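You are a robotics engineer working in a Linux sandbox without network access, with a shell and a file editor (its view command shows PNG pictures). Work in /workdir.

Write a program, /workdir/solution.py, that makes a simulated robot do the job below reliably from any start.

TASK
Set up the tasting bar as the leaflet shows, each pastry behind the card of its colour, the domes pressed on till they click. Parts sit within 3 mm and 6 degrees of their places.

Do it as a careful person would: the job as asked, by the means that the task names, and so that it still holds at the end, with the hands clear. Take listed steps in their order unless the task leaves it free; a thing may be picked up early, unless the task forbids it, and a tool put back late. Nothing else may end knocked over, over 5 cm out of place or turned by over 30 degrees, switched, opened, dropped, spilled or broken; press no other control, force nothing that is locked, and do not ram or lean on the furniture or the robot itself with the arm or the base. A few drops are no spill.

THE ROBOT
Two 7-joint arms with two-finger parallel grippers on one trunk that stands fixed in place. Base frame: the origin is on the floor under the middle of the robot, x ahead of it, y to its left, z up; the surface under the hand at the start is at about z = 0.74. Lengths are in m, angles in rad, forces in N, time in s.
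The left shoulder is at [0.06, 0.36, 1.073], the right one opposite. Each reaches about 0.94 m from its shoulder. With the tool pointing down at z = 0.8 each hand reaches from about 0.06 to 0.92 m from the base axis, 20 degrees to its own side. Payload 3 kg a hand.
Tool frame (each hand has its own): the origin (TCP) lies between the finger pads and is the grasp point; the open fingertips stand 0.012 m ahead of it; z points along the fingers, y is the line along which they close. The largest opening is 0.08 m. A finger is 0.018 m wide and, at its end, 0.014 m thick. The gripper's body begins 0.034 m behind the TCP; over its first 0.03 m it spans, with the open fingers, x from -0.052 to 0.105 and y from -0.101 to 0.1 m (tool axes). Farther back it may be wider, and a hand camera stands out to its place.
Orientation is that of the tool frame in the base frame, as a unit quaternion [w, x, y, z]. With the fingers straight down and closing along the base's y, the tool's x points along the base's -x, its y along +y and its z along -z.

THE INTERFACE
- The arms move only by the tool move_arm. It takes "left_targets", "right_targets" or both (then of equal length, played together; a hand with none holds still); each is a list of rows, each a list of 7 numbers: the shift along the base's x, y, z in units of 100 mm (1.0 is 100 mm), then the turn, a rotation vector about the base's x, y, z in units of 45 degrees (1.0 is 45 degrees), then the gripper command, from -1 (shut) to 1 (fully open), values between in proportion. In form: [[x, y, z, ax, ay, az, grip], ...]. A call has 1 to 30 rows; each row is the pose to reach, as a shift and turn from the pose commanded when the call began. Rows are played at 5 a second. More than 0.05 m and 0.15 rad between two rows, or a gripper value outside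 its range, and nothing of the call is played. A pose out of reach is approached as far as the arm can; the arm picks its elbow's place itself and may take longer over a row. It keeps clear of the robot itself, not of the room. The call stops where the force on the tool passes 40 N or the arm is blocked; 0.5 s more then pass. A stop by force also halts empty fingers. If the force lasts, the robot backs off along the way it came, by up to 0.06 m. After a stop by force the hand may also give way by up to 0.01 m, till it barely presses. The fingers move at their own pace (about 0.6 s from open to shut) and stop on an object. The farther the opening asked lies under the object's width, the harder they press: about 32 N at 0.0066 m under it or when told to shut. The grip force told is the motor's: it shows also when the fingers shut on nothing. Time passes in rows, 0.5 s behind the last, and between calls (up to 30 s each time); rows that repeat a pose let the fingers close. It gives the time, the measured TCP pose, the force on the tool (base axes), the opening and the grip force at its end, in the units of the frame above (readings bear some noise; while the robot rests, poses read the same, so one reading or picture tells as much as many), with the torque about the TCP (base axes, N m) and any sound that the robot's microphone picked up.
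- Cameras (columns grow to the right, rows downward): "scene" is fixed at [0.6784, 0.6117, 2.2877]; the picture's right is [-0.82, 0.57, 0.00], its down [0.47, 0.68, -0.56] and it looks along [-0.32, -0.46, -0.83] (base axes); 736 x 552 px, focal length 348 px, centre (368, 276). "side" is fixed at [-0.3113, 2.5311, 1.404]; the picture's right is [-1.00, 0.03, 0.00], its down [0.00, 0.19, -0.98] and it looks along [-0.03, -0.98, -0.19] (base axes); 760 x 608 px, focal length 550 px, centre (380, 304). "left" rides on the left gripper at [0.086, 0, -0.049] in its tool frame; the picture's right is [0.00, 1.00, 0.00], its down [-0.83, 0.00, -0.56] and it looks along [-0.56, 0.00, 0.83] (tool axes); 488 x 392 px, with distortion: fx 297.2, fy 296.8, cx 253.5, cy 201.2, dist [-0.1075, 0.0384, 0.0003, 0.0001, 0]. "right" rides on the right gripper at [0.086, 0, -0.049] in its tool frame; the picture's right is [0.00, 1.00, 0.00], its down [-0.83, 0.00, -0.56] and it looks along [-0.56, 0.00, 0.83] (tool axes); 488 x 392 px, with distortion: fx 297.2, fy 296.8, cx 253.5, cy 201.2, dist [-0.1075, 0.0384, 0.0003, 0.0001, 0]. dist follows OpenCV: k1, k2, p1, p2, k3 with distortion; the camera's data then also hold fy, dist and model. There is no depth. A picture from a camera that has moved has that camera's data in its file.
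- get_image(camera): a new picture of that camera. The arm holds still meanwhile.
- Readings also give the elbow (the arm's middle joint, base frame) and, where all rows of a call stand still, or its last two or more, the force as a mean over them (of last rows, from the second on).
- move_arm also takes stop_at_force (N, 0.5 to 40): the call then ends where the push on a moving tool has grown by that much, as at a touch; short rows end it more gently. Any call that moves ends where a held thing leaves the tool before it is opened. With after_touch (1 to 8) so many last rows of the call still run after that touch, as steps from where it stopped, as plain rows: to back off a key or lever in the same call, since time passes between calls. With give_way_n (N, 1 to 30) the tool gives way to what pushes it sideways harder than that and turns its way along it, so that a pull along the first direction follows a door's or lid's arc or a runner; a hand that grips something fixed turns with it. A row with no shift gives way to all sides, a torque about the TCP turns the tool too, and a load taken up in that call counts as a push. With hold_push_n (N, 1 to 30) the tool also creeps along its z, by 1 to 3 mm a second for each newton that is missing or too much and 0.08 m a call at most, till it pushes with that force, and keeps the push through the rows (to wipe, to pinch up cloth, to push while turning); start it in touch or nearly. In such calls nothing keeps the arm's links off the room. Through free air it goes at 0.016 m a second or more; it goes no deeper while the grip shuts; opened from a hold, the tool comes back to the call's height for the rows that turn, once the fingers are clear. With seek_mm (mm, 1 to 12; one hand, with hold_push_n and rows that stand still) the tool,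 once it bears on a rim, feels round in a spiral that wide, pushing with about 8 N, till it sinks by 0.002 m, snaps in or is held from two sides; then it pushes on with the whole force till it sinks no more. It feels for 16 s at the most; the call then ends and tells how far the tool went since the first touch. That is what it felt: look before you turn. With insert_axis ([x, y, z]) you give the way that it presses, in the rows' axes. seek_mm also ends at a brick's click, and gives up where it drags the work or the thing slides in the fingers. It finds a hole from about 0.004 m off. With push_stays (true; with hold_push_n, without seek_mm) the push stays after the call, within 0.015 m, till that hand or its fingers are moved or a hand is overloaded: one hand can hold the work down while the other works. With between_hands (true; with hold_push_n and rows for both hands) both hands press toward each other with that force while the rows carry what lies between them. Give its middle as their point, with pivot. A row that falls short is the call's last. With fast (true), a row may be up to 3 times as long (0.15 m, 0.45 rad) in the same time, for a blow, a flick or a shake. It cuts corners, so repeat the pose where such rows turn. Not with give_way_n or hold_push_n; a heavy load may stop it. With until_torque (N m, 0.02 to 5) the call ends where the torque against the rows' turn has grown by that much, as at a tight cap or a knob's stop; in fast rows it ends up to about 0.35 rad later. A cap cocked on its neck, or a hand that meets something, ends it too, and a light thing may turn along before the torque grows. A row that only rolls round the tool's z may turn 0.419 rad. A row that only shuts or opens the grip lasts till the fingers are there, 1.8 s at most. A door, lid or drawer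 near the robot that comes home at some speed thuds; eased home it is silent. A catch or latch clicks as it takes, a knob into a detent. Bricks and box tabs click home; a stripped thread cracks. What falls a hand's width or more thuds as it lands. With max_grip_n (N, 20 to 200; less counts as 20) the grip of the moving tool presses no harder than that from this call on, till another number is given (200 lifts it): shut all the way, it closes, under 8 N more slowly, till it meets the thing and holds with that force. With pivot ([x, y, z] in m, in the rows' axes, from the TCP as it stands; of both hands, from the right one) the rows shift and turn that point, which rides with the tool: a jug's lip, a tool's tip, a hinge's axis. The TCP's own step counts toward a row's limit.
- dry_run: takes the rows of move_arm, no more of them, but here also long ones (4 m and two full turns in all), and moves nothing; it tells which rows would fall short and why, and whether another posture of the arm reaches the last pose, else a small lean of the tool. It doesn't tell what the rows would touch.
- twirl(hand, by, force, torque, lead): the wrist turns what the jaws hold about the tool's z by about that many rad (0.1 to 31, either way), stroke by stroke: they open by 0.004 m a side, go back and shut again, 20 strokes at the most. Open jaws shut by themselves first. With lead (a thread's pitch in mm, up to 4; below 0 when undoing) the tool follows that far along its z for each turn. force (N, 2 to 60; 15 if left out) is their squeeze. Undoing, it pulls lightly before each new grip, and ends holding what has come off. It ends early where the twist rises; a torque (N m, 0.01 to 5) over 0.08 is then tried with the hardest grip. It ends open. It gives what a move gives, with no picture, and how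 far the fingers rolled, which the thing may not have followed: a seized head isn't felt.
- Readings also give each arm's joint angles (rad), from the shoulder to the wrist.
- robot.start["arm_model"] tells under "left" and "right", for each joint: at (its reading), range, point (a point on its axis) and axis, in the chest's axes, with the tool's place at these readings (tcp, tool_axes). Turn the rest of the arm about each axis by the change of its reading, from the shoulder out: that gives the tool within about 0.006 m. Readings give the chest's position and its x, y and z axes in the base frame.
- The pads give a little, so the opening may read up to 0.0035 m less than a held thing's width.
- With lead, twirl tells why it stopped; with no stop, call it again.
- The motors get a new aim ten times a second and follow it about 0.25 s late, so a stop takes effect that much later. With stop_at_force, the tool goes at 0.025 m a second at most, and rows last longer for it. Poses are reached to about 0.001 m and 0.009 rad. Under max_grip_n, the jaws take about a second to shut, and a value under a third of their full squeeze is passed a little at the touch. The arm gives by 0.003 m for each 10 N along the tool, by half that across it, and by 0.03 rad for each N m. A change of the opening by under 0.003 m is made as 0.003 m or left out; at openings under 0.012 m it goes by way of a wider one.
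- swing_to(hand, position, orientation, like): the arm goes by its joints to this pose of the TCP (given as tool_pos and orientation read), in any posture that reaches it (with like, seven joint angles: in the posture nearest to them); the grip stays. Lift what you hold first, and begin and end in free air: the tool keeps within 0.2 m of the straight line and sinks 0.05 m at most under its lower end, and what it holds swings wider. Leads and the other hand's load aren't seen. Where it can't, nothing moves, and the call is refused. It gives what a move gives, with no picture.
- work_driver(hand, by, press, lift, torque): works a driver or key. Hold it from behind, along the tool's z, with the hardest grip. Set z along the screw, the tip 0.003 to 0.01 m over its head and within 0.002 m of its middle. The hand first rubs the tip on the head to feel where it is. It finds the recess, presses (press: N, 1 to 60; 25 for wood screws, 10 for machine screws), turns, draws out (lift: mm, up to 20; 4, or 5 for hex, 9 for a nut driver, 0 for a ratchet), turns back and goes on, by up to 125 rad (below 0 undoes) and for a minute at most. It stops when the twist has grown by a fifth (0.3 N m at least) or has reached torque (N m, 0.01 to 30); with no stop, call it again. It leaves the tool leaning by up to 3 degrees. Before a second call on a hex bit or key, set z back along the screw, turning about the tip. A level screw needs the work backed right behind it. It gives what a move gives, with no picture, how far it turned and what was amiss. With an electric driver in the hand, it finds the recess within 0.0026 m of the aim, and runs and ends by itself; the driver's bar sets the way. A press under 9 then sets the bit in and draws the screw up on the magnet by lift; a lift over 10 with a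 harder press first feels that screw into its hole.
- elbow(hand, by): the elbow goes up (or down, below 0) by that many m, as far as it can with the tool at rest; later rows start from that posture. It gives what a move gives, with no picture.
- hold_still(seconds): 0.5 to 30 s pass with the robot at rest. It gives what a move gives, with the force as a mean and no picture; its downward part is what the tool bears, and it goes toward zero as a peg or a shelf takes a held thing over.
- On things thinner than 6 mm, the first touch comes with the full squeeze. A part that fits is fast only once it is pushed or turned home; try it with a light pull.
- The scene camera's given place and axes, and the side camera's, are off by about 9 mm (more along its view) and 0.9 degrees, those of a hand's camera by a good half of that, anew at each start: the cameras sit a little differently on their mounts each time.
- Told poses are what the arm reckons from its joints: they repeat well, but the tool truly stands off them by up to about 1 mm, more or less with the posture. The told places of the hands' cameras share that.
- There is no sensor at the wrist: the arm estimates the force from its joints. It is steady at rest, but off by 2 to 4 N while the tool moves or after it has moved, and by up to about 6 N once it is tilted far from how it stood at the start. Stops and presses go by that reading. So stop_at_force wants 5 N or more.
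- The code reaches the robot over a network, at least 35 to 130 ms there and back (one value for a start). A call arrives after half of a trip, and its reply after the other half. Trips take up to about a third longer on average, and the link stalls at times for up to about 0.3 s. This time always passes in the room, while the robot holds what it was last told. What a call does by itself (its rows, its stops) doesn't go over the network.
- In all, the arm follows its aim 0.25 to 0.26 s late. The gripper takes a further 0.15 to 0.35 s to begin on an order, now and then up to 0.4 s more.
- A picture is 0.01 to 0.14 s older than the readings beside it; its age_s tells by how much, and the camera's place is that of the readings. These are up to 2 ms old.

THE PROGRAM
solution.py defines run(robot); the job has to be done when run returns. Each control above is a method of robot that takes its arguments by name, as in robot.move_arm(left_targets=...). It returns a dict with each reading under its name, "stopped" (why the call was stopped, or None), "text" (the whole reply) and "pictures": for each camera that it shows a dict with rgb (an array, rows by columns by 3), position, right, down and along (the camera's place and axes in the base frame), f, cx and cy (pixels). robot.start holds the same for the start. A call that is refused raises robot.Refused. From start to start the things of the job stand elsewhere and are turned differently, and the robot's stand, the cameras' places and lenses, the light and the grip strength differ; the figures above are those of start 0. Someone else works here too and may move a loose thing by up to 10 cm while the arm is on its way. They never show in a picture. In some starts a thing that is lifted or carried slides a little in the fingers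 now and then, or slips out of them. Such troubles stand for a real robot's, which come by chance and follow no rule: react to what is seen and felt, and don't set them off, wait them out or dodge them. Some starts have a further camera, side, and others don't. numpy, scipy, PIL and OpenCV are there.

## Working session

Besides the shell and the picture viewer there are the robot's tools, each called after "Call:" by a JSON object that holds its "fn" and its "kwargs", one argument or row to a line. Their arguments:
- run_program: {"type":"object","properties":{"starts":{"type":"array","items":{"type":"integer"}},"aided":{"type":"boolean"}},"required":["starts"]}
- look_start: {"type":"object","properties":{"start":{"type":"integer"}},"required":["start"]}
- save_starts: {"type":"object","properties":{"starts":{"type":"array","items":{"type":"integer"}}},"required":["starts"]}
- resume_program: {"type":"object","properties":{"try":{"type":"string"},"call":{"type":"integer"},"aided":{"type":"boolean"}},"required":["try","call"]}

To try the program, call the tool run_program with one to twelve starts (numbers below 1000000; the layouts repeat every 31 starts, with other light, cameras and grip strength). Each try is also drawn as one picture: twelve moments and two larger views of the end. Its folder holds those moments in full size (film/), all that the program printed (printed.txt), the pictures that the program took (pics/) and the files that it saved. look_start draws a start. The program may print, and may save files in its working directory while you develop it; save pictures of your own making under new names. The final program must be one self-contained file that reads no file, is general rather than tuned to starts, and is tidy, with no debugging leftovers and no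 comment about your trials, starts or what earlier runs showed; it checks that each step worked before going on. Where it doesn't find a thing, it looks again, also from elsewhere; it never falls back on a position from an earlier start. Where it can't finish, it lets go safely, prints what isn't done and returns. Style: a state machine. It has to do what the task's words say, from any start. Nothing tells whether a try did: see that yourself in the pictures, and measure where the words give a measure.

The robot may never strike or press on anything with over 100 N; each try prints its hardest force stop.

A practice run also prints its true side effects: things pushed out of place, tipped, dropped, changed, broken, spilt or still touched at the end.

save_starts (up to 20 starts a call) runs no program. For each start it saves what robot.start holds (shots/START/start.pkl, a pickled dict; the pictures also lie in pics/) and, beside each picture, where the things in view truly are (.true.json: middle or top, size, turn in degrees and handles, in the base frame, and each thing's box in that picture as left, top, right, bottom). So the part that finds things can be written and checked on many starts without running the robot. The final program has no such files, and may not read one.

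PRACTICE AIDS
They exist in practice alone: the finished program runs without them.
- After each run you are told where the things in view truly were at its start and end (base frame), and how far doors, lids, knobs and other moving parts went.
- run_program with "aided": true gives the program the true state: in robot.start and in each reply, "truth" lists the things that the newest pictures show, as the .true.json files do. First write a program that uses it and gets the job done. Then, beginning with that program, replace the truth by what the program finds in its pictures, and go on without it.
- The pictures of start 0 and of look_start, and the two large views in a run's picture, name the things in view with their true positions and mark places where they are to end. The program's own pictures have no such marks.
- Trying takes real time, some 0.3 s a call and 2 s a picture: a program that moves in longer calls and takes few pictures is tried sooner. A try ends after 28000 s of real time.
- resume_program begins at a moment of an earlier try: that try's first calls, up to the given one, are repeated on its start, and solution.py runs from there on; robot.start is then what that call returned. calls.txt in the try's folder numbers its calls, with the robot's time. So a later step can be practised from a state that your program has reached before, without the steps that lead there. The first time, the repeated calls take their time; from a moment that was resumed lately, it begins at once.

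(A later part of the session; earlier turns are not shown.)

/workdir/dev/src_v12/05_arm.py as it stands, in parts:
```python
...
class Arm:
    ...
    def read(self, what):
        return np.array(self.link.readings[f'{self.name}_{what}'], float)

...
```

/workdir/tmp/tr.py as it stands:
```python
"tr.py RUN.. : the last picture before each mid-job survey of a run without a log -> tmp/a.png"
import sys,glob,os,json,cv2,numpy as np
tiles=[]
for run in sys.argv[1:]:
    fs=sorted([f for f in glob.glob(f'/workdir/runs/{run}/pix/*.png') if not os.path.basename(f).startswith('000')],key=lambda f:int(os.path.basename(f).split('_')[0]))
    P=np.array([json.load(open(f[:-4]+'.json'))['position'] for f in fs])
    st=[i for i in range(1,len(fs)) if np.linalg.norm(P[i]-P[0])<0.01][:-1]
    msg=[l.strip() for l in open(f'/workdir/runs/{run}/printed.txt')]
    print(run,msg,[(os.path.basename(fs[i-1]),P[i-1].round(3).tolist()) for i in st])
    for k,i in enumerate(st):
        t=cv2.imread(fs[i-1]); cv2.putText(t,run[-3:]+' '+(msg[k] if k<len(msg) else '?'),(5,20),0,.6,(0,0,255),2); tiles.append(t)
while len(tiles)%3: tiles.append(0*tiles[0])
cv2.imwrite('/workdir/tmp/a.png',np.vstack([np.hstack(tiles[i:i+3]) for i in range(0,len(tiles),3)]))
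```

```bash
cd /workdir; for f in dev/exp_b.py dev/exp_c.py dev/exp_d.py dev/exp_e.py dev/exp_f.py; do echo "=== $f"; cut -c1-220 $f | head -45; done
```

```text
=== dev/exp_b.py
def run(robot):
    link=Link(robot); L,R=Arm(link,'left'),Arm(link,'right')
    for a in (L,R): a.move(a.park)
    g=lambda w:2*w/.08-1
    def both(ws,dz=0,**o):
        rows=[[0,0,dz*(k+1)/len(ws)*10,0,0,0,g(w)] for k,w in enumerate(ws)]
        r=link.call('move_arm',left_targets=rows,right_targets=rows,**o); return L.opening*1e3,R.opening*1e3
    P=[(.82,.29),(.818,.41),(.821,.23),(.819,.35)]
    def nxt():
        x,y=P.pop(0); p=pose_at((x,y,.7674),70*DEG); L.set_opening(.056)
        L.move(raised(L.pose,max(0,.84-L.pose[2])),raised(p,.07)); L.lower(p,5)
    nxt(); both([.056],max_grip_n=20)
    C={'A':(.056,[.034]*3,0),'C':(.046,[.043,.04,.037,.034,.034,.034],0),'D':(.038,[.034]*2,0),'F':(.046,[.034]*6,.001),'G':(.046,[.036]*3,0)}
    res={k:[] for k in C}
    for i in range(24):
        for k,(frm,ws,dz) in C.items():
            both([frm]*2,-dz); w=both(ws,dz); res[k].append((w[0]-ws[-1]*1e3,w[1]-ws[-1]*1e3,float(L.read('grasp_force')),len(P)))
            if w[0]<30.5 and P: nxt()
    for k,v in res.items():
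        v=np.array(v); print(k,'L',*np.round(np.sort(v[:,0])[[0,1,2,12,-1]],1),'g',np.median(v[:,2]),'R',*np.round(np.sort(v[:,1])[[0,1,2,12,-1]],1))
=== dev/exp_c.py
def run(robot):
    link=Link(robot); L,R=Arm(link,'left'),Arm(link,'right')
    L.move(L.park)
    g=lambda w:2*w/.08-1
    def go(ws,dz=0,**o):
        rows=[[0,0,dz*(k+1)/len(ws)*10,0,0,0,g(w)] for k,w in enumerate(ws)]
        return link.call('move_arm',left_targets=rows,**o)
    P=[(.82,.29),(.818,.41),(.821,.23),(.819,.35)]
    def nxt():
        x,y=P.pop(0); p=pose_at((x,y,.7674),70*DEG); L.set_opening(.056)
        L.move(raised(L.pose,max(0,.84-L.pose[2])),raised(p,.07)); L.lower(p,5)
    nxt(); go([.056],max_grip_n=20)
    C={'H':(.056,.034,.002),'I':(.043,.034,.002)}
    res={k:[] for k in C}
    for i in range(55):
        for k,(frm,w,dz) in C.items():
            go([frm]*2,dz); t0=link.readings['t']
            r=go([w],-dz); w1=L.opening*1e3; dt=r['t']-t0
            r2=link.call('hold_still',seconds=0.8)
            res[k].append((L.opening*1e3,float(L.read('grasp_force')),w1,dt,bool(r['stopped']),bool(r2['stopped'])))
            if L.opening<.0305 and P: nxt()
    for k,v in res.items():
        v=np.array(v,float); print(k,'w',*np.round(np.sort(v[:,0])[[0,1,2,27,-1]],1),'g',*np.percentile(v[:,1],[0,50,100]),'w1',*np.round(np.percentile(v[:,2],[0,50,100]),1),'dt',*np.round(np.percentile(v[:,3],[0,50,100]
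=== dev/exp_d.py
def run(robot):
    link=Link(robot); L,R=Arm(link,'left'),Arm(link,'right')
    g=lambda w:2*w/.08-1
    def go(ws,dz=0,**o):
        rows=[[0,0,dz*(k+1)/len(ws)*10,0,0,0,g(w)] for k,w in enumerate(ws)]
        return link.call('move_arm',left_targets=rows,right_targets=rows,**o)
    go([.056],max_grip_n=20)
    for i in range(32):
        for frm in (.056,.043,.040,.037):
            go([frm]*3,.01); link.call('hold_still',seconds=0.8)
            go([.034],-.01); link.call('hold_still',seconds=0.5)
=== dev/exp_e.py
def run(robot):
    link=Link(robot); L,R=Arm(link,'left'),Arm(link,'right')
    L.move(L.park)
    g=lambda w:2*w/.08-1
    def go(ws,dz=0,**o):
        t=link.readings['t']
        r=link.call('move_arm',left_targets=[[0,0,dz*10*min(1,(k+1)/2),0,0,0,g(w)] for k,w in enumerate(ws)],**o); L.asked_opening=ws[-1]
        seen.append((L.opening*1e3,bool(r['stopped']),r['t']-t))
    def w1(): go([.0405]*3,.004); go([.0352,.0352,.0365,.0365],-.004); go([.0365])
    def w2(): go([.0405]*3); go([.0352,.0365,.0365]); go([.0365])
    for (x,y),v in zip([(.82,.29),(.818,.41),(.821,.23),(.819,.35)],(w1,w2,w1,w2)):
        p=pose_at((x,y,.7674),70*DEG); L.set_opening(.056,max_grip_n=20)
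        L.move(raised(L.pose,max(0,.84-L.pose[2])),raised(p,.07)); L.lower(p,5)
        res=[]
        for i in range(25):
            seen=[]; v(); res.append((min(s[0] for s in seen),L.opening*1e3,float(L.read('grasp_force')),any(s[1] for s in seen),seen[2][2]>1.05,seen[1][2]))
            if i in (0,12):
                st=L.move(raised(p,.06),raised(p,.06)+[-.1,0,0,.5,0,0],raised(p,.06),raised(p,.002))
                if st: print('carry',st[:60])
                L.move(p)
        a=np.array(res,float); print(v.__name__,'min',*np.round(np.sort(a[:,0])[[0,1,12]],1),'w',*np.round(np.sort(a[:,1])[[0,12,-2,-1]],1),'g',*np.round(np.sort(a[:,2])[[0,12,-1]],1),'stops',a[:,3].sum(),'late',a[:,4].s
    L.set_opening(.056); L.move(raised(L.pose,.07))
=== dev/exp_f.py


def run(robot):
    link=Link(robot); L,R=Arm(link,'left'),Arm(link,'right')
    key=int(abs(robot.start['left_tool_pos'][0])*1e5)
    L.move(L.park)
    g=lambda w:2*w/.08-1
    def go(ws,dzs,**o):
        t=link.readings['t']
        r=link.call('move_arm',left_targets=[[0,0,dz*.01,0,0,0,g(w*1e-3)] for w,dz in zip(ws,dzs)],**o); L.asked_opening=ws[-1]*1e-3
        return (r['t']-t,L.opening*1e3,L.squeeze,bool(r['stopped']),L.push)
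    def A(): go([40.5]*3,[0]*3); return go([35.2,35.2,36.5,36.5],[-2,-4,-4,-4])
    def B(): go([40.5]*3,[0]*3); return go([35.7,35.7,36.6,36.6],[-2,-4,-4,-4])
    def D(): go([40.5]*3,[0]*3); return go([35.4,35.4,36.7,36.7],[-2,-4,-2,-4])
    def E(): go([40.5]*3,[0]*3); return go([36.0,36.0,36.9,36.9],[-2,-4,-4,-4])
    def F(): go([40.5]*3,[0]*3); return go([36.0,36.0,36.6,36.6],[-2,-4,-4,-4])
    def G(): go([41.0]*3,[0]*3); return go([36.4,36.4,37.2,37.2],[-2,-4,-4,-4])
    def C():
        go([36.0]*3,[5,11,11]); go([37.0]*2,[-2,-4]); return go([37.0]*4,[-4,-8,-11,-11])
    for name,v in zip(('green','yellow','purple','brown'),VARIANTS):
        v=locals()[v]
        L.set_opening(.056,max_grip_n=20); L.move(raised(L.pose,max(0,.86-L.pose[2])),pose_at((.8,.32,.92),70*DEG))
        r=link.call('get_image',camera='left'); c=[t['centre'] for t in r['truth']+robot.start['truth'] if name+' bakpia' in t['name']][0]
        p=pose_at((c[0],c[1],.7674),70*DEG); L.move(raised(p,.05)); L.lower(raised(p,.004),5)
        if CRUSH: L.set_opening(0.0,max_grip_n=200); L.set_opening(.056); break
        res=[]
        for i in range(N):
            a=v(); b=go([L.asked_opening*1e3]*4,[5,10,5,0]); c=go([56]*3,[0,0,4]); res.append(a+b)
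            if i%5==4: L.move(raised(p,.004))
        a=np.array(res,float); s=lambda k,ix:' '.join('%.1f'%x for x in np.sort(a[:,k])[ix])
        print(v.__name__,'slow',int((a[:,0]>1.75).sum()),'w',s(1,[0,1,N//2,-1]),'F',s(2,[0,N//2,-1]),'| w',s(6,[0,1,N//2,-1]),'F',s(7,[0,1,N//2,-1]),'stops',int(a[:,3].sum()+a[:,8].sum()),'push',s(4,[N//2,-1]))
    L.set_opening(.056); L.move(raised(L.pose,.07))
```

```bash
cd /workdir; for r in runs/008_* runs/009_* runs/010_* runs/011_* runs/012_* runs/013_* runs/043_* runs/044_* runs/045_* runs/046_* runs/047_*; do echo "== $r"; head -c 1100 $r/printed.txt | cut -c1-220; done
```

```text
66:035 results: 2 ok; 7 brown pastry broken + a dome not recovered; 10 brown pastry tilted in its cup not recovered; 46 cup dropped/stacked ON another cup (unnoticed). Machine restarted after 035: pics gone
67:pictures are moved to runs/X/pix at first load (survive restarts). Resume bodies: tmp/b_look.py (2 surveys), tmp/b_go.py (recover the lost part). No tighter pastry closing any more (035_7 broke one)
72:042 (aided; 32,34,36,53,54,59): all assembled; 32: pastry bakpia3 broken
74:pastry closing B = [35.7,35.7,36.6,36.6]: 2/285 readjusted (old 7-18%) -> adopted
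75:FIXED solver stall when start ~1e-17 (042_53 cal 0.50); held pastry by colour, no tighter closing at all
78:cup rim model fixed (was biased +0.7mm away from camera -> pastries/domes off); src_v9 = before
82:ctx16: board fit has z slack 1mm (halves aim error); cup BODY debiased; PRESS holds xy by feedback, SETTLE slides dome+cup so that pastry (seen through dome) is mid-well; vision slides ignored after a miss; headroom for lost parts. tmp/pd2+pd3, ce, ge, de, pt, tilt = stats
== runs/008_start0
above table t6.7 [0.5198 0.3399 0.7678] F [ 0.1 -1.9 -0.9] w 0.08 g 0.1 []
touch open t11.0 [0.5197 0.3403 0.7524] F [-0.9 -0.8 -0.8] w 0.08 g 0.1 ["stopped in row 18 (left hand): the force on the tool changed by as much as was asked; the commanded pose now lies on the row's line, as far along 
still t12.2 [0.5197 0.3402 0.7524] F [-0.9 -0.9 -0.8] w 0.08 g 0.1 []
up20 t13.2 [0.5198 0.3401 0.7723] F [-0.9 -1.5 -1.1] w 0.08 g 0.1 []
shut t15.0 [0.5197 0.3402 0.7724] F [-0.9 -1.5 -1. ] w 0.0 g 24.8 []
touch shut t20.1 [0.5201 0.3401 0.7525] F [-1.1 -1.1 -0.9] w 0.0 g 24.9 ["stopped in row 23 (left hand): the force on the tool changed by as much as was asked; the commanded pose now lies on the row's line, as far along 
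still t21.2 [0.5201 0.3401 0.7525] F [-1.1 -1.1 -0.9] w 0.0 g 24.9 []
up20 t22.2 [0.5202 0.3404 0.7719] F [ 0.9  1.2 -1.8] w 0.0 g 25.1 []
over well t27.8 [0.6486 0.1971 0.7823] F [-1.6 -2.1 -0.4] w 0.0 g 25.1 []
well floor t30.9 [0.6481 0.1966 0.7743] F [-0.8 -1.6 -0.1] w 0.0 g 25.0 ["stopped in row 12 (left hand): the force on the tool c
== runs/009_start0
 t106.1 [ 0.4865 -0.3179  0.8002] F [-0.5 -0.2  1.6] w 0.0 g 24.0 []
knob top t108.8 [ 0.4866 -0.3181  0.7926] F [0.3 1.  0.5] w 0.0 g 0.1 ['stops so far: 1, the hardest at 42 N', 'stopped in row 11 (right hand): the force on the tool passed its limit at 42 N (the readings are from after 
dome top w40 t116.4 [ 0.486  -0.3188  0.7765] F [0.4 0.4 1.6] w 0.0402 g 0.4 ['stops so far: 2, the hardest at 42 N', "stopped in row 11 (right hand): the force on the tool changed by as much as was asked; the commanded 
dome held t121.7 [ 0.4861 -0.3181  0.7812] F [ 0.2 -0.6  1.8] w 0.0144 g 32.0 ['stops so far: 2, the hardest at 42 N']
over cup t130.1 [0.6473 0.1952 0.8476] F [ 1.7 -0.9  0.1] w 0.0144 g 32.3 ['stops so far: 2, the hardest at 42 N']
dome touch t136.4 [0.6467 0.1947 0.8242] F [-0.4 -0.3  2. ] w 0.0144 g 31.7 ['stops so far: 2, the hardest at 42 N', "stopped in row 28 (right hand): the force on the tool changed by as much as was asked; the commanded p
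== runs/010_start0
rack top t13.4 [ 0.8046 -0.166   0.7751] F [ 1.3 -1.2  1.4] w 0.025 g 0.0 ['stopped in row 14 (right hand): the force on the tool change']
at card t17.7 [ 0.805  -0.1669  0.7852] F [-0.5 -1.3 -0.3] w 0.025 g 0.0 []
card held t19.6 [ 0.805  -0.1668  0.7852] F [-0.6 -1.2  0. ] w 0.0023 g 32.0 []
up t20.5 [ 0.8047 -0.167   0.7902] F [-0.4 -1.1  0.2] w 0.0023 g 31.9 []
up t21.3 [ 0.805  -0.1666  0.7953] F [-0.1 -1.4 -0.1] w 0.0023 g 32.5 []
up t22.1 [ 0.8047 -0.1667  0.7999] F [ 0.  -0.8 -0.5] w 0.0023 g 31.6 []
up t23.3 [ 0.8048 -0.1667  0.8302] F [ 1.   0.3 -1.2] w 0.0023 g 30.9 []
over slot t28.4 [0.5959 0.1192 0.8143] F [-0.4 -1.1  1.9] w 0.0023 g 32.6 []
card touch t34.0 [0.5964 0.119  0.7934] F [-0.5 -0.4  1.3] w 0.0023 g 32.0 ['stopped in row 24 (right hand): the force on the tool change']
at card t42.3 [ 0.7946 -0.246   0.7799] F [-0.4 -0.4 -0.6] w 0.0203 g 0.0 []
card held t44.1 [ 0.7946 -0.246   0.7799] F [-0.5 -0.3 -0.4] w 0.0031 g 31.8 []
up t45.0 [ 0.7947 -0.2462  0.7844] F [-1.3  0.  -0.3] w 0.0031 g 31.8 []
up t45.8 [ 0.7948 -0.2462  0.7898] F [-1.9  0.8  0.1] w 0.0031 g 3
== runs/011_start12
at card t11.8 [ 0.8454 -0.0284  0.7795] F [-0.6  0.   1.2] w 0.0699 g 0.0 []
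[ 0.403  1.354  0.033  0.723 -0.26   0.74   0.567]
held t14.8 [ 0.8454 -0.0285  0.7794] F [-0.7  0.2  1.2] w 0.05 g 17.8 []
up t16.8 [ 0.8457 -0.0287  0.8039] F [-0.1  0.2 -0.4] w 0.05 g 17.7 []
slot t28.5 [0.6142 0.0678 0.7874] F [1.  1.1 3. ] w 0.05 g 17.1 ['stopped in row 27 (right hand): the force on the tool change']
by rack t40.1 [ 0.8155 -0.2293  0.7618] F [0.1 0.4 0.1] w 0.0 g 2.7 []
rack pushed t43.2 [ 0.8274 -0.2286  0.7622] F [-0.9 -0.4  0.3] w 0.0 g 2.5 []
by leaflet t47.8 [ 0.8699 -0.2349  0.815 ] F [ 0.   0.7 -0.9] w 0.0 g 2.5 []
by leaflet t62.1 [ 0.8998 -0.2509  0.7774] F [-2.1 -0.1  0.2] w 0.0 g 2.7 []
leaflet pushed t68.4 [ 0.9274 -0.2501  0.7802] F [-5.6  0.1  4.6] w 0.0 g 1.8 []
crush t89.1 [0.837  0.4064 0.7673] F [0.3 0.  1.4] w 0.0194 g 26.2 []
tray pushed t103.6 [0.8046 0.4061 0.7549] F [-0.3  0.9 -0.7] w 0.0 g 22.9 []
board pushed t115.6 [0.5945 0.2009 0.7644] F [1.1 0.4 0.4] w 0.0 g 23.0 ['stopped in row 23 (left hand): the force on the tool changed']
== runs/012_start12
0.05 29.4 None
0.05 28.7 None
[('tasting board', [0.667, 0.075, 0.755], [0.4, 0.145, 0.03], -94.0, ['name', 'centre', 'size', 'yaw', 'tilt', 'foot_top_z']), ('sample cup', [0.592, 0.366, 0.75], [0.052, 0.052, 0.02], -141.0, ['name', 'centre', 'size',
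== runs/013_start0
brown pastry: missed by the fingers
brown pastry: slipped out
yellow card: slipped out
purple card: does not go in
purple card: it has been moved
purple card: missed by the fingers
purple card: it has been moved
purple card: missed by the fingers
rod: does not go in
Not done: brown pastry
Not done:  dome
Not done: yellow card
Not done: purple card
Not done:  rod
Not done:  sign
== runs/043_start0
== runs/044_start0
A slow 1 w 35.1 35.1 35.9 37.1 F 0.0 1.5 2.4 | w 35.1 35.1 35.5 36.7 F 0.1 0.4 1.4 2.6 stops 0 push 0.8 2.3
B slow 0 w 35.5 35.9 36.3 36.7 F 0.7 1.7 2.7 | w 35.9 35.9 36.3 36.7 F 0.8 0.8 1.3 2.7 stops 0 push 0.8 3.3
C slow 4 w 36.3 36.7 38.2 38.2 F 0.0 0.2 1.9 | w 36.3 36.3 38.2 38.2 F 0.0 0.0 0.1 2.3 stops 0 push -0.2 7.0
D slow 2 w 35.5 35.5 35.9 37.1 F 0.2 1.2 2.2 | w 35.1 35.5 35.9 36.7 F 0.2 0.5 1.1 2.3 stops 0 push 1.0 2.7
== runs/044_start31
A slow 2 w 35.2 35.2 35.5 37.0 F 0.0 1.3 2.6 | w 35.2 35.2 35.5 36.6 F 0.5 0.5 1.3 2.7 stops 0 push 0.8 1.7
B slow 1 w 35.5 35.9 36.3 37.0 F 0.9 1.7 2.4 | w 35.5 35.9 36.3 36.6 F 0.7 0.9 2.0 2.7 stops 0 push 1.4 3.0
C slow 4 w 30.0 35.5 37.7 38.5 F 0.0 0.1 8.2 | w 35.5 35.9 37.7 38.5 F 0.0 0.0 0.1 2.2 stops 0 push 0.2 7.3
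D slow 1 w 35.5 35.5 35.9 37.4 F 0.1 1.8 2.8 | w 35.5 35.5 35.9 37.4 F 0.7 0.8 1.9 2.7 stops 0 push 1.2 3.4
== runs/044_start62
A slow 2 w 35.2 35.2 36.3 36.9 F 0.3 1.9 2.4 | w 35.0 35.2 36.3 36.9 F 0.9 0.9 1.9 2.7 stops 0 push 1.6 3.2
B slow 0 w 35.7 35.9 36.5 37.0 F 1.1 1.9 2.6 | w 35.9 36.1 36.5 37.2 F 0.7 1.0 2.0 2.8 stops 0 push 2.4 3.7
C slow 2 w 35.7 35.7 36.3 37.4 F 0.1 0.9 2.5 | w 35.7 35.9 36.3 37.4 F 0.3 0.5 1.1 2.6 stops 0 push 7.5 9.4
D slow 0 w 35.5 35.7 36.5 37.0 F 0.9 1.6 2.7 | w 35.5 35.7 36.3 37.0 F 0.4 0.4 1.2 2.1 stops 0 push 1.9 4.0
== runs/045_start0
B slow 0 w 35.9 35.9 36.3 37.1 F 0.5 2.0 2.8 | w 35.5 35.9 36.3 37.1 F 0.8 0.8 2.0 3.6 stops 1 push 1.2 3.2
E slow 3 w 35.5 35.5 36.7 37.1 F 0.1 1.7 2.7 | w 35.5 35.5 36.7 37.1 F 0.4 0.6 1.5 2.9 stops 0 push 1.5 3.4
F slow 0 w 35.5 35.5 36.7 37.1 F 0.5 1.9 3.1 | w 35.5 35.9 36.7 37.1 F 0.0 0.5 1.8 2.9 stops 0 push 1.5 3.6
G slow 2 w 35.5 35.5 36.7 37.4 F 0.0 1.6 2.9 | w 35.5 36.3 37.1 38.2 F 0.0 0.1 1.5 2.8 stops 0 push 1.1 3.6
== runs/045_start124
B slow 1 w 35.7 35.7 36.4 37.4 F 0.8 1.7 2.8 | w 35.7 35.7 36.4 37.4 F 0.8 1.1 1.9 3.0 stops 0 push 3.6 5.6
E slow 4 w 35.3 36.0 36.7 37.4 F 0.8 1.7 2.8 | w 35.7 36.0 36.7 37.4 F 0.7 0.8 1.9 2.8 stops 0 push 3.8 5.6
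F slow 2 w 36.0 36.0 36.4 37.1 F 0.4 1.5 2.5 | w 36.0 36.0 36.4 37.1 F 0.2 0.3 1.3 2.8 stops 0 push 3.6 5.7
G slow 1 w 35.7 35.7 36.7 37.4 F 0.1 1.7 2.5 | w 36.4 36.4 36.7 38.5 F 0.0 0.1 1.6 3.0 stops 0 push 3.9 6.0
== runs/045_start155
B slow 0 w 35.6 35.9 36.2 37.0 F 0.8 1.8 2.6 | w 35.6 35.9 36.2 37.0 F 0.6 0.6 2.0 2.8 stops 0 push 0.7 4.5
E slow 0 w 35.4 35.9 36.5 37.0 F 0.2 1.7 3.0 | w 35.4 35.9 36.5 37.0 F 0.5 0.7 1.8 2.7 stops 0 push 0.6 3.1
F slow 0 w 35.4 35.9 36.5 37.3 F 0.5 1.8 3.0 | w 35.4 35.9 36.7 37.3 F 0.5 0.5 1.9 2.9 stops 0 push 1.2 3.5
G slow 0 w 35.4 36.2 37.0 37.5 F 0.4 1.6 2.7 | w 36.2 36.2 36.7 38.3 F 0.1 0.3 1.4 2.8 stops 0 push 0.3 2.7
== runs/046_start10
brown pastry: did not stay where it was set down
brown pastry: not between the fingers
Not done: brown pastry
Not done: dome
Not done: dome
Not done: dome
Not done: dome
Not done: green card
Not done: yellow card
Not done: purple card
Not done: brown card
Not done: toothpick pot
Not done: rod
Not done: rod
Not done: sign
== runs/047_start10
Not done: dome
Not done: dome
Not done: dome
Not done: dome
Not done: green card
Not done: yellow card
Not done: purple card
Not done: brown card
Not done: toothpick pot
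Not done: rod
Not done: rod
Not done: sign
```

```bash
cd /workdir; cat > tmp/cl.py <<'EOF'
import pickle,glob,numpy as np,sys
def load(r):
    f=open(r,'rb'); L=[]
    while True:
        try: L.append(pickle.load(f))
        except Exception: return L
rows=[]
for r in sorted(glob.glob('/workdir/runs/0[45]*/log.pkl')):
    if int(r.split('/')[-2][:3])<44: continue
    L=[l for l in load(r) if 't' in l[3]]
    for i in range(2,len(L)-1):
        n,name,kw,rep=L[i]
        for h in ('left','right'):
            T=kw.get(h+'_targets')
            if name=='move_arm' and T and len(T)==4:
                w=[round((t[6]+1)*40,1) for t in T]
                if w==[35.7,35.7,36.6,36.6]:
                    g=lambda k,key:L[k][3][h+'_'+key]
                    rows.append((r.split('/')[-2],n,rep['t']-L[i-1][3]['t'],L[i-1][3]['t']-L[i-2][3]['t'],g(i-1,'grip_width')*1e3,g(i,'grip_width')*1e3,g(i,'grasp_force'),g(i+1,'grip_width')*1e3,g(i+1,'grasp_force'),rep['text']))
dt=np.array([r[2] for r in rows]); print(len(rows),np.unique(dt.round(1),return_counts=True))
print(np.unique(np.round([r[3] for r in rows],1),return_counts=True))
print(np.histogram([r[4] for r in rows],np.arange(39,42.6,.4))[0]); print(np.histogram([r[5] for r in rows],np.arange(35,38.6,.4))[0])
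for r in rows:
    if r[2]>1.65 or r[6]<.35: print(r[0],r[1],*['%.1f'%x for x in r[2:9]])
print(rows[0][-1][:600])
EOF
python3 tmp/cl.py
```

```text
499 (array([1.3, 1.4, 1.5, 1.6, 1.7, 1.8, 1.9, 2. , 2.3]), array([107, 339,  33,   9,   1,   1,   7,   1,   1]))
(array([1.3, 1.5, 1.6, 1.7, 1.8, 1.9, 2. , 2.1, 2.2, 2.3, 2.4, 2.5]), array([  1,  29, 143,  71, 180,  12,  39,   9,   7,   4,   2,   2]))
[  1   8  25 187 187  59   9  12  10]
[  1  22 160 202  93  13   1   0   0]
044_start31 143 2.0 1.8 40.3 37.0 2.1 36.6 1.4
045_start124 205 1.9 1.6 40.3 37.1 2.0 37.1 2.1
049_start101 154 1.8 1.8 40.6 36.7 1.3 36.7 0.5
049_start106 249 1.9 1.6 40.9 37.0 1.1 37.0 1.4
049_start112 200 1.7 1.8 41.0 35.5 2.6 35.5 2.1
051_start114 300 1.9 1.8 40.8 37.0 0.8 37.0 1.1
054_start316 340 1.9 2.1 39.5 37.0 1.6 36.7 0.9
054_start317 242 2.3 2.2 39.4 35.9 3.8 36.3 2.0
056_start324 210 1.9 1.9 40.8 36.5 1.2 36.5 0.8
056_start327 223 1.9 1.9 41.5 37.1 0.1 36.2 0.0
056_start331 154 1.9 1.6 40.6 36.7 0.9 36.7 1.3
t: 181.8
left_tool_pos: [0.8177, 0.41, 0.7676]
left_orientation: [0.001, -0.573, 0.82, -0.001]
left_ft_force: [0.1, -0.5, 0.3]
left_mean force: [0.17, -0.56, 1.16]
left_moment: [0.0, 0.02, 0.11]
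left_grip_width: 0.0363
left_grasp_force: 0.9
left_joint angles: [-0.012, 1.087, -0.082, 1.152, 0.094, 0.902, 1.112]
left_elbow: [0.3781, 0.3709, 1.1469]
right_tool_pos: [0.5372, -0.2626, 1.0789]
right_orientation: [0.001, 0.0, 1.0, 0.001]
right_ft_force: [-1.6, -0.7, -0.3]
right_mean force: [-1.67, -0.7, -0.37]
right_moment: [0.01, -0.03, -0.02]
right_grip_width: 0.08
right_grasp_force: 0.1
right_join
```

```bash
cd /workdir; cat > tmp/cl2.py <<'EOF'
import pickle,glob,numpy as np,sys,collections
def load(r):
    f=open(r,'rb'); L=[]
    while True:
        try: L.append(pickle.load(f))
        except Exception: return L
G=collections.defaultdict(list)
for pat in sys.argv[1:]:
  for r in sorted(glob.glob(f'/workdir/runs/{pat}*/log.pkl')):
    L=[l for l in load(r) if 't' in l[3]]; prev=None; h='left'
    for i in range(2,len(L)-1):
        n,name,kw,rep=L[i]; T=kw.get(h+'_targets')
        if name=='move_arm' and T:
            w=tuple(round((t[6]+1)*40,1) for t in T); z=tuple(round(t[2]*100,1) for t in T)
            if prev and w[-1]<38.5 and prev-min(w)>2.5 and len(w)<9 and min(w)>30:
                g=lambda k,key:L[k][3][h+'_'+key]
                G[(r.split('/')[-2][:3],prev,w,z)].append((rep['t']-L[i-1][3]['t'],g(i,'grip_width')*1e3,g(i,'grasp_force'),g(i+1,'grip_width')*1e3))
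            prev=w[-1]
for k,v in G.items():
    if len(v)<30: continue
    a=np.array(v); u,c=np.unique(a[:,0].round(1),return_counts=True)
    print(*k,'n',len(v),'dt',' '.join('%.1f:%d'%x for x in zip(u,c)),'| w med %.1f sd %.2f F %.1f'%(np.median(a[:,1]),np.std(a[a[:,1]>33,1]),np.median(a[:,2])),'low',np.sort(a[a[:,1]<min(k[2])-1.3,1]).round(1).tolist()[:12])
EOF
python3 tmp/cl2.py 015 016 017 018 019 020 021 044 045 | cut -c1-330
```

```text
015 56.0 (34.0, 34.0, 34.0) (0.0, 0.0, 0.0) n 96 dt 1.6:1 1.7:7 1.8:13 1.9:11 2.0:25 2.1:7 2.2:7 2.3:3 2.4:2 2.5:2 2.6:2 2.7:9 2.9:6 6.2:1 | w med 33.9 sd 0.51 F 1.8 low [28.1, 28.1, 32.4, 32.4]
015 46.0 (43.0, 40.0, 37.0, 34.0, 34.0, 34.0) (0.0, 0.0, 0.0, 0.0, 0.0, 0.0) n 96 dt 1.5:3 1.6:3 1.7:5 1.8:16 1.9:5 2.0:25 2.1:3 2.2:5 2.3:4 2.4:4 2.5:6 2.6:5 2.7:10 2.8:1 3.1:1 | w med 34.0 sd 0.57 F 1.8 low [28.1, 28.1, 28.1, 29.1, 32.4, 32.4, 32.4, 32.4]
015 38.0 (34.0, 34.0) (0.0, 0.0) n 96 dt 0.9:1 1.0:1 1.1:4 1.2:16 1.3:12 1.4:25 1.5:12 1.6:4 1.7:3 1.8:1 1.9:6 2.0:6 2.1:4 2.3:1 | w med 34.0 sd 0.57 F 1.7 low [27.2, 27.2, 28.5, 29.1, 29.1, 31.8, 32.1, 32.4, 32.4, 32.6]
015 46.0 (34.0, 34.0, 34.0, 34.0, 34.0, 34.0) (0.2, 0.3, 0.5, 0.7, 0.8, 1.0) n 96 dt 1.3:1 1.4:5 1.5:10 1.6:6 1.7:3 1.8:8 1.9:2 2.0:3 2.1:5 2.2:14 2.3:5 2.4:18 2.5:1 2.6:9 2.7:1 2.9:3 3.1:2 | w med 34.2 sd 0.60 F 1.7 low [28.1, 28.8, 29.1, 31.8, 32.4, 32.4]
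015 46.0 (36.0, 36.0, 36.0) (0.0, 0.0, 0.0) n 92 dt 1.4:11 1.5:16 1.6:32 1.7:6 1.8:23 1.9:2 2.1:1 2.2:1 | w med 36.3 sd 0.62 F 0.2 low [29.6, 33.4, 33.4, 33.9, 34.0, 34.6]
016 56.0 (34.0,) (-2.0,) n 220 dt 1.2:33 1.3:156 1.4:18 1.5:8 1.7:1 2.1:2 2.6:2 | w med 34.3 sd 0.96 F 1.4 low [32.2, 32.2, 32.6]
016 43.0 (34.0,) (-2.0,) n 220 dt 1.2:24 1.3:159 1.4:27 1.5:8 1.6:1 2.0:1 | w med 34.3 sd 0.78 F 1.3 low [27.2, 27.4, 28.8, 28.9, 28.9, 29.1, 31.9, 31.9, 31.9, 31.9, 31.9, 31.9]
017 56.0 (34.0,) (-10.0,) n 96 dt 1.2:18 1.3:71 1.4:7 | w med 34.8 sd 0.95 F 0.1 low []
017 43.0 (34.0,) (-10.0,) n 96 dt 1.2:22 1.3:68 1.4:6 | w med 34.0 sd 0.88 F 0.1 low []
017 40.0 (34.0,) (-10.0,) n 96 dt 1.2:18 1.3:75 1.4:3 | w med 34.2 sd 0.54 F 0.1 low []
017 37.0 (34.0,) (-10.0,) n 96 dt 0.8:3 1.2:15 1.3:77 1.4:1 | w med 33.9 sd 0.40 F 0.1 low []
018 40.0 (34.0, 35.2, 35.2) (0, 0, 0) n 100 dt 1.3:6 1.4:36 1.5:11 1.6:23 1.7:3 1.8:9 1.9:3 2.0:1 2.1:6 2.4:1 2.5:1 | w med 34.7 sd 0.61 F 1.9 low []
018 46.0 (36.5, 36.5) (0, 0) n 100 dt 1.1:2 1.2:20 1.3:16 1.4:21 1.5:5 1.6:12 1.8:2 1.9:2 2.0:4 2.1:4 2.2:3 2.5:1 2.6:1 5.8:7 | w med 36.7 sd 0.80 F 0.8 low [29.6, 29.8, 34.0, 34.0, 34.0, 34.3, 34.3, 34.4, 34.7, 34.8, 34.8, 34.8]
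019 40.5 (35.4,) (-2.0,) n 240 dt 0.8:3 1.0:1 1.2:28 1.3:172 1.4:21 1.5:8 1.6:4 1.8:3 | w med 35.4 sd 1.14 F 1.3 low [28.5, 28.7, 28.7, 29.2, 29.4, 29.4, 29.4, 29.4, 29.7, 32.7, 32.7, 32.7]
019 40.5 (35.0, 35.5) (-2.0, -2.0) n 240 dt 0.9:10 1.0:72 1.1:27 1.2:79 1.3:2 1.4:6 1.5:15 1.6:7 1.7:8 1.8:5 1.9:3 2.0:1 2.1:3 2.3:1 5.8:1 | w med 35.7 sd 0.59 F 1.6 low [28.5, 29.4, 29.7, 29.7, 30.5, 31.9, 32.2, 32.4, 33.2, 33.3, 33.4, 33.4]
020 40.5 (35.1, 36.4) (-4.0, -4.0) n 38 dt 1.4:1 1.5:34 1.6:2 1.7:1 | w med 36.7 sd 0.26 F 1.5 low []
020 40.5 (34.9, 36.2) (-4.0, -4.0) n 35 dt 1.0:7 1.2:7 1.4:1 1.5:5 1.6:1 1.7:3 1.8:3 1.9:2 2.1:3 2.2:1 2.4:2 | w med 36.3 sd 0.55 F 2.0 low []
020 40.5 (35.0, 36.4) (-4.0, -4.0) n 180 dt 1.0:12 1.1:2 1.2:17 1.4:11 1.5:86 1.6:10 1.7:23 1.8:2 1.9:2 2.0:2 2.1:4 2.2:3 2.3:2 2.5:1 5.8:3 | w med 36.7 sd 0.44 F 1.0 low [29.7, 31.8, 33.6]
021 40.5 (35.2, 35.2, 36.5, 36.5) (-2.0, -4.0, -4.0, -4.0) n 150 dt 1.3:25 1.4:97 1.5:5 1.6:2 1.8:7 1.9:12 2.2:1 2.3:1 | w med 35.7 sd 0.50 F 1.4 low []
021 40.5 (35.2, 36.5, 36.5) (0.0, 0, 0) n 150 dt 1.3:7 1.4:54 1.5:15 1.6:32 1.7:2 1.8:4 1.9:6 2.0:2 2.1:13 2.2:6 2.3:8 2.7:1 | w med 35.7 sd 0.67 F 0.8 low []
044 40.5 (35.2, 35.2, 36.5, 36.5) (-2.0, -4.0, -4.0, -4.0) n 75 dt 1.3:8 1.4:58 1.5:3 1.6:1 1.8:1 1.9:4 | w med 35.9 sd 0.51 F 1.7 low []
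044 40.5 (35.7, 35.7, 36.6, 36.6) (-2.0, -4.0, -4.0, -4.0) n 75 dt 1.3:8 1.4:65 1.5:1 2.0:1 | w med 36.3 sd 0.35 F 1.8 low []
044 56.0 (36.0, 36.0, 36.0) (5.0, 11.0, 11.0) n 75 dt 1.1:3 1.2:69 1.3:2 1.6:1 | w med 37.4 sd 1.03 F 0.1 low []
044 40.5 (35.4, 35.4, 36.7, 36.7) (-2.0, -4.0, -2.0, -4.0) n 75 dt 1.3:5 1.4:59 1.5:6 1.6:2 1.8:1 1.9:2 | w med 36.3 sd 0.43 F 1.7 low []
045 40.5 (35.7, 35.7, 36.6, 36.6) (-2.0, -4.0, -4.0, -4.0) n 210 dt 1.3:48 1.4:150 1.5:11 1.9:1 | w med 36.3 sd 0.33 F 1.8 low []
045 40.5 (36.0, 36.0, 36.9, 36.9) (-2.0, -4.0, -4.0, -4.0) n 210 dt 1.3:49 1.4:145 1.5:6 1.6:3 1.8:1 1.9:6 | w med 36.7 sd 0.39 F 1.7 low []
045 40.5 (36.0, 36.0, 36.6, 36.6) (-2.0, -4.0, -4.0, -4.0) n 210 dt 1.3:37 1.4:162 1.5:8 1.6:1 1.9:1 2.0:1 | w med 36.6 sd 0.36 F 1.7 low []
045 41.0 (36.4, 36.4, 37.2, 37.2) (-2.0, -4.0, -4.0, -4.0) n 210 dt 1.3:49 1.4:153 1.5:3 1.6:2 1.9:3 | w med 36.7 sd 0.38 F 1.7 low []
```

```bash
cd /workdir; cat > tmp/cl3.py <<'EOF'
import pickle,glob,numpy as np,sys,collections
exec(open('/workdir/tmp/cl2.py').read().split('G=')[0])
for pat in sys.argv[1:]:
  for r in sorted(glob.glob(f'/workdir/runs/{pat}*/log.pkl')):
    L=[l for l in load(r) if 't' in l[3]]; prev=None; h='left'; S=[]
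    for i in range(2,len(L)-1):
        n,name,kw,rep=L[i]; T=kw.get(h+'_targets')
        if name=='move_arm' and T:
            w=tuple(round((t[6]+1)*40,1) for t in T)
            if prev and w[-1]<38.5 and prev-min(w)>2.5 and len(w)<9 and min(w)>30:
                g=lambda k,key:L[k][3][h+'_'+key]
                S.append((round(g(i,'tool_pos')[1],2),prev,w,rep['t']-L[i-1][3]['t'],g(i-1,'grip_width')*1e3,g(i,'grip_width')*1e3,g(i,'grasp_force'),g(i+1,'grip_width')*1e3,g(i+1,'grasp_force')))
            prev=w[-1]
    for k,s in enumerate(S):
        if min(s[5],s[7])<31:
            bef=[x[6] for x in S[:k] if x[0]==s[0]]; aft=[x[6] for x in S[k+1:] if x[0]==s[0]]
            print(r.split('/')[-2],s[:3],'#%d'%len(bef),'dt %.1f from %.1f to %.1f F%.1f next %.1f F%.1f'%s[3:],'| F before %.1f after %.1f'%(np.median(bef[-10:] or [np.nan]),np.median(aft[:10] or [np.nan])))
EOF
python3 tmp/cl3.py 016 018 019 020 044 | cut -c1-200
```

```text
016_start0 (0.29, 43.0, (34.0,)) #1 dt 1.4 from 42.5 to 28.9 F14.8 next 34.3 F0.7 | F before 4.8 after 1.2
016_start62 (0.29, 43.0, (34.0,)) #23 dt 1.4 from 42.8 to 27.2 F10.4 next 34.4 F1.1 | F before 3.6 after 0.5
016_start62 (0.29, 43.0, (34.0,)) #41 dt 1.2 from 43.3 to 28.9 F17.7 next 34.2 F0.6 | F before 0.7 after 0.3
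016_start62 (0.29, 43.0, (34.0,)) #87 dt 1.3 from 43.3 to 27.4 F11.7 next 34.2 F0.9 | F before 0.4 after 0.2
016_start93 (0.29, 43.0, (34.0,)) #1 dt 1.5 from 43.2 to 29.1 F14.2 next 34.2 F1.6 | F before 3.8 after 2.1
016_start93 (0.29, 43.0, (34.0,)) #63 dt 1.4 from 42.6 to 28.8 F11.8 next 34.2 F0.4 | F before 1.2 after 3.0
018_start0 (0.35, 46.0, (36.5, 36.5)) #7 dt 1.3 from 45.6 to 29.6 F10.1 next 37.1 F0.2 | F before 1.5 after 0.9
018_start31 (0.41, 37.6, (34.9, 34.9)) #2 dt 1.1 from 37.0 to 29.2 F12.6 next 34.8 F0.5 | F before 2.0 after 1.1
018_start62 (0.35, 46.0, (36.5, 36.5)) #3 dt 1.4 from 45.8 to 29.8 F11.4 next 36.9 F1.3 | F before 1.2 after 0.1
018_start93 (0.41, 37.6, (34.8, 34.8)) #3 dt 1.1 from 36.9 to 29.7 F13.1 next 35.1 F0.9 | F before 1.6 after nan
019_start0 (0.41, 40.5, (35.0, 35.5)) #25 dt 1.5 from 41.0 to 28.5 F8.5 next 35.5 F0.0 | F before 2.0 after 0.6
019_start124 (0.23, 40.5, (35.4,)) #4 dt 1.4 from 40.9 to 29.7 F11.4 next 36.0 F2.2 | F before 1.3 after 1.6
019_start124 (0.23, 40.5, (35.4,)) #10 dt 1.3 from 40.9 to 29.4 F11.0 next 35.7 F1.2 | F before 1.6 after 1.6
019_start124 (0.23, 40.5, (35.4,)) #11 dt 1.3 from 40.9 to 29.4 F11.1 next 35.3 F1.0 | F before 1.9 after 1.2
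019_start124 (0.23, 40.5, (35.4,)) #20 dt 1.3 from 40.9 to 28.7 F9.7 next 35.7 F1.3 | F before 1.6 after 1.8
019_start124 (0.23, 40.5, (35.4,)) #24 dt 1.3 from 40.9 to 28.7 F9.1 next 35.7 F1.3 | F before 1.6 after 1.8
019_start124 (0.23, 40.5, (35.4,)) #25 dt 1.3 from 40.6 to 29.4 F9.8 next 35.3 F0.6 | F before 1.6 after 1.6
019_start124 (0.35, 40.5, (35.0, 35.5)) #3 dt 2.1 from 40.6 to 29.4 F9.9 next 35.7 F1.4 | F before 1.7 after 1.8
019_start124 (0.35, 40.5, (35.0, 35.5)) #27 dt 1.9 from 40.6 to 29.7 F1.7 next 36.0 F0.3 | F before 2.1 after 1.9
019_start155 (0.29, 40.5, (35.4,)) #19 dt 1.3 from 40.8 to 29.2 F11.6 next 35.6 F0.0 | F before 1.5 after 0.8
019_start155 (0.29, 40.5, (35.4,)) #21 dt 1.3 from 40.8 to 35.9 F0.9 next 28.4 F8.0 | F before 1.5 after 0.9
019_start155 (0.41, 40.5, (35.0, 35.5)) #6 dt 1.7 from 40.5 to 29.7 F12.8 next 35.9 F1.6 | F before 1.9 after 2.0
019_start155 (0.23, 40.5, (35.4,)) #0 dt 1.5 from 40.8 to 29.4 F12.7 next 35.9 F0.5 | F before nan after 1.1
019_start155 (0.35, 40.5, (35.0, 35.5)) #21 dt 1.7 from 40.8 to 30.5 F14.3 next 35.9 F0.0 | F before 1.0 after 0.8
019_start62 (0.29, 40.5, (35.4,)) #22 dt 1.3 from 40.7 to 28.5 F10.4 next 35.2 F0.0 | F before 1.2 after 0.4
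019_start62 (0.41, 40.5, (35.0, 35.5)) #1 dt 1.0 from 40.7 to 36.3 F2.6 next 28.7 F10.7 | F before 6.2 after 0.1
020_start124 (0.29, 40.5, (34.9, 36.2)) #2 dt 1.9 from 40.6 to 36.7 F0.3 next 29.7 F8.8 | F before 1.0 after 1.9
020_start124 (0.29, 40.5, (34.9, 36.2)) #27 dt 1.7 from 40.6 to 36.4 F2.2 next 29.4 F8.8 | F before 1.8 after 1.5
020_start124 (0.29, 40.5, (34.9, 36.2)) #29 dt 1.4 from 40.6 to 36.7 F1.1 next 29.4 F8.8 | F before 1.9 after nan
020_start124 (0.41, 40.5, (35.0, 36.4)) #17 dt 1.5 from 40.6 to 37.1 F0.2 next 30.8 F12.3 | F before 1.4 after 1.8
020_start124 (0.23, 40.5, (35.4, 36.7)) #21 dt 1.5 from 39.9 to 29.7 F8.4 next 37.1 F0.0 | F before 2.2 after 1.5
020_start124 (0.23, 40.5, (34.9, 36.2)) #25 dt 1.8 from 40.6 to 36.7 F0.4 next 29.7 F9.5 | F before 2.2 after 1.3
020_start124 (0.35, 40.5, (35.0, 36.4)) #8 dt 1.5 from 40.9 to 37.1 F1.2 next 29.7 F9.1 | F before 1.5 after 1.8
020_start124 (0.35, 40.5, (35.0, 36.4)) #15 dt 1.5 from 40.6 to 37.1 F1.1 next 29.7 F9.3 | F before 1.8 after 1.7
020_start124 (0.35, 40.5, (35.0, 36.4)) #25 dt 2.2 from 40.9 to 29.7 F9.0 next 36.7 F0.0 | F before 1.7 after 1.4
020_start155 (0.41, 40.5, (35.0, 36.4)) #21 dt 1.5 from 40.8 to 37.0 F0.2 next 29.4 F7.6 | F before 0.5 after 0.6
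020_start155 (0.23, 40.5, (35.0, 36.3)) #13 dt 1.9 from 40.5 to 29.7 F10.5 next 36.2 F0.1 | F before 1.1 after 1.5
020_start155 (0.35, 40.5, (35.0, 36.4)) #28 dt 1.5 from 40.8 to 36.7 F0.8 next 29.2 F7.8 | F before 0.5 after 0.8
```

```bash
cd /workdir; python3 tmp/tr.py 060_start358 060_start360 060_start363 060_start364 060_start367; cmp solution.py dev/final_060.py && echo "solution.py is the validated file"; ls runs/060_start356
```

```text
060_start358 ['brown pastry: slipped out'] [('292_left.png', [0.532, 0.006, 0.904])]
060_start360 ['cup: not between the fingers', 'dome: has not clicked'] [('150_left.png', [0.809, 0.284, 0.782]), ('526_right.png', [0.64, 0.363, 0.971])]
060_start363 ['green pastry: slipped out'] [('232_left.png', [0.773, 0.115, 0.816])]
060_start364 ['purple pastry: slipped out', 'brown pastry: slipped out'] [('237_left.png', [0.821, 0.245, 0.847]), ('410_left.png', [0.786, 0.391, 0.847])]
060_start367 ['cup: slipped out', 'cup: not where it was'] [('081_left.png', [0.552, 0.234, 0.88]), ('231_right.png', [0.319, 0.163, 0.872])]
solution.py is the validated file
calls.txt
film
film.png
pics
pix
printed.txt
solution.py
```

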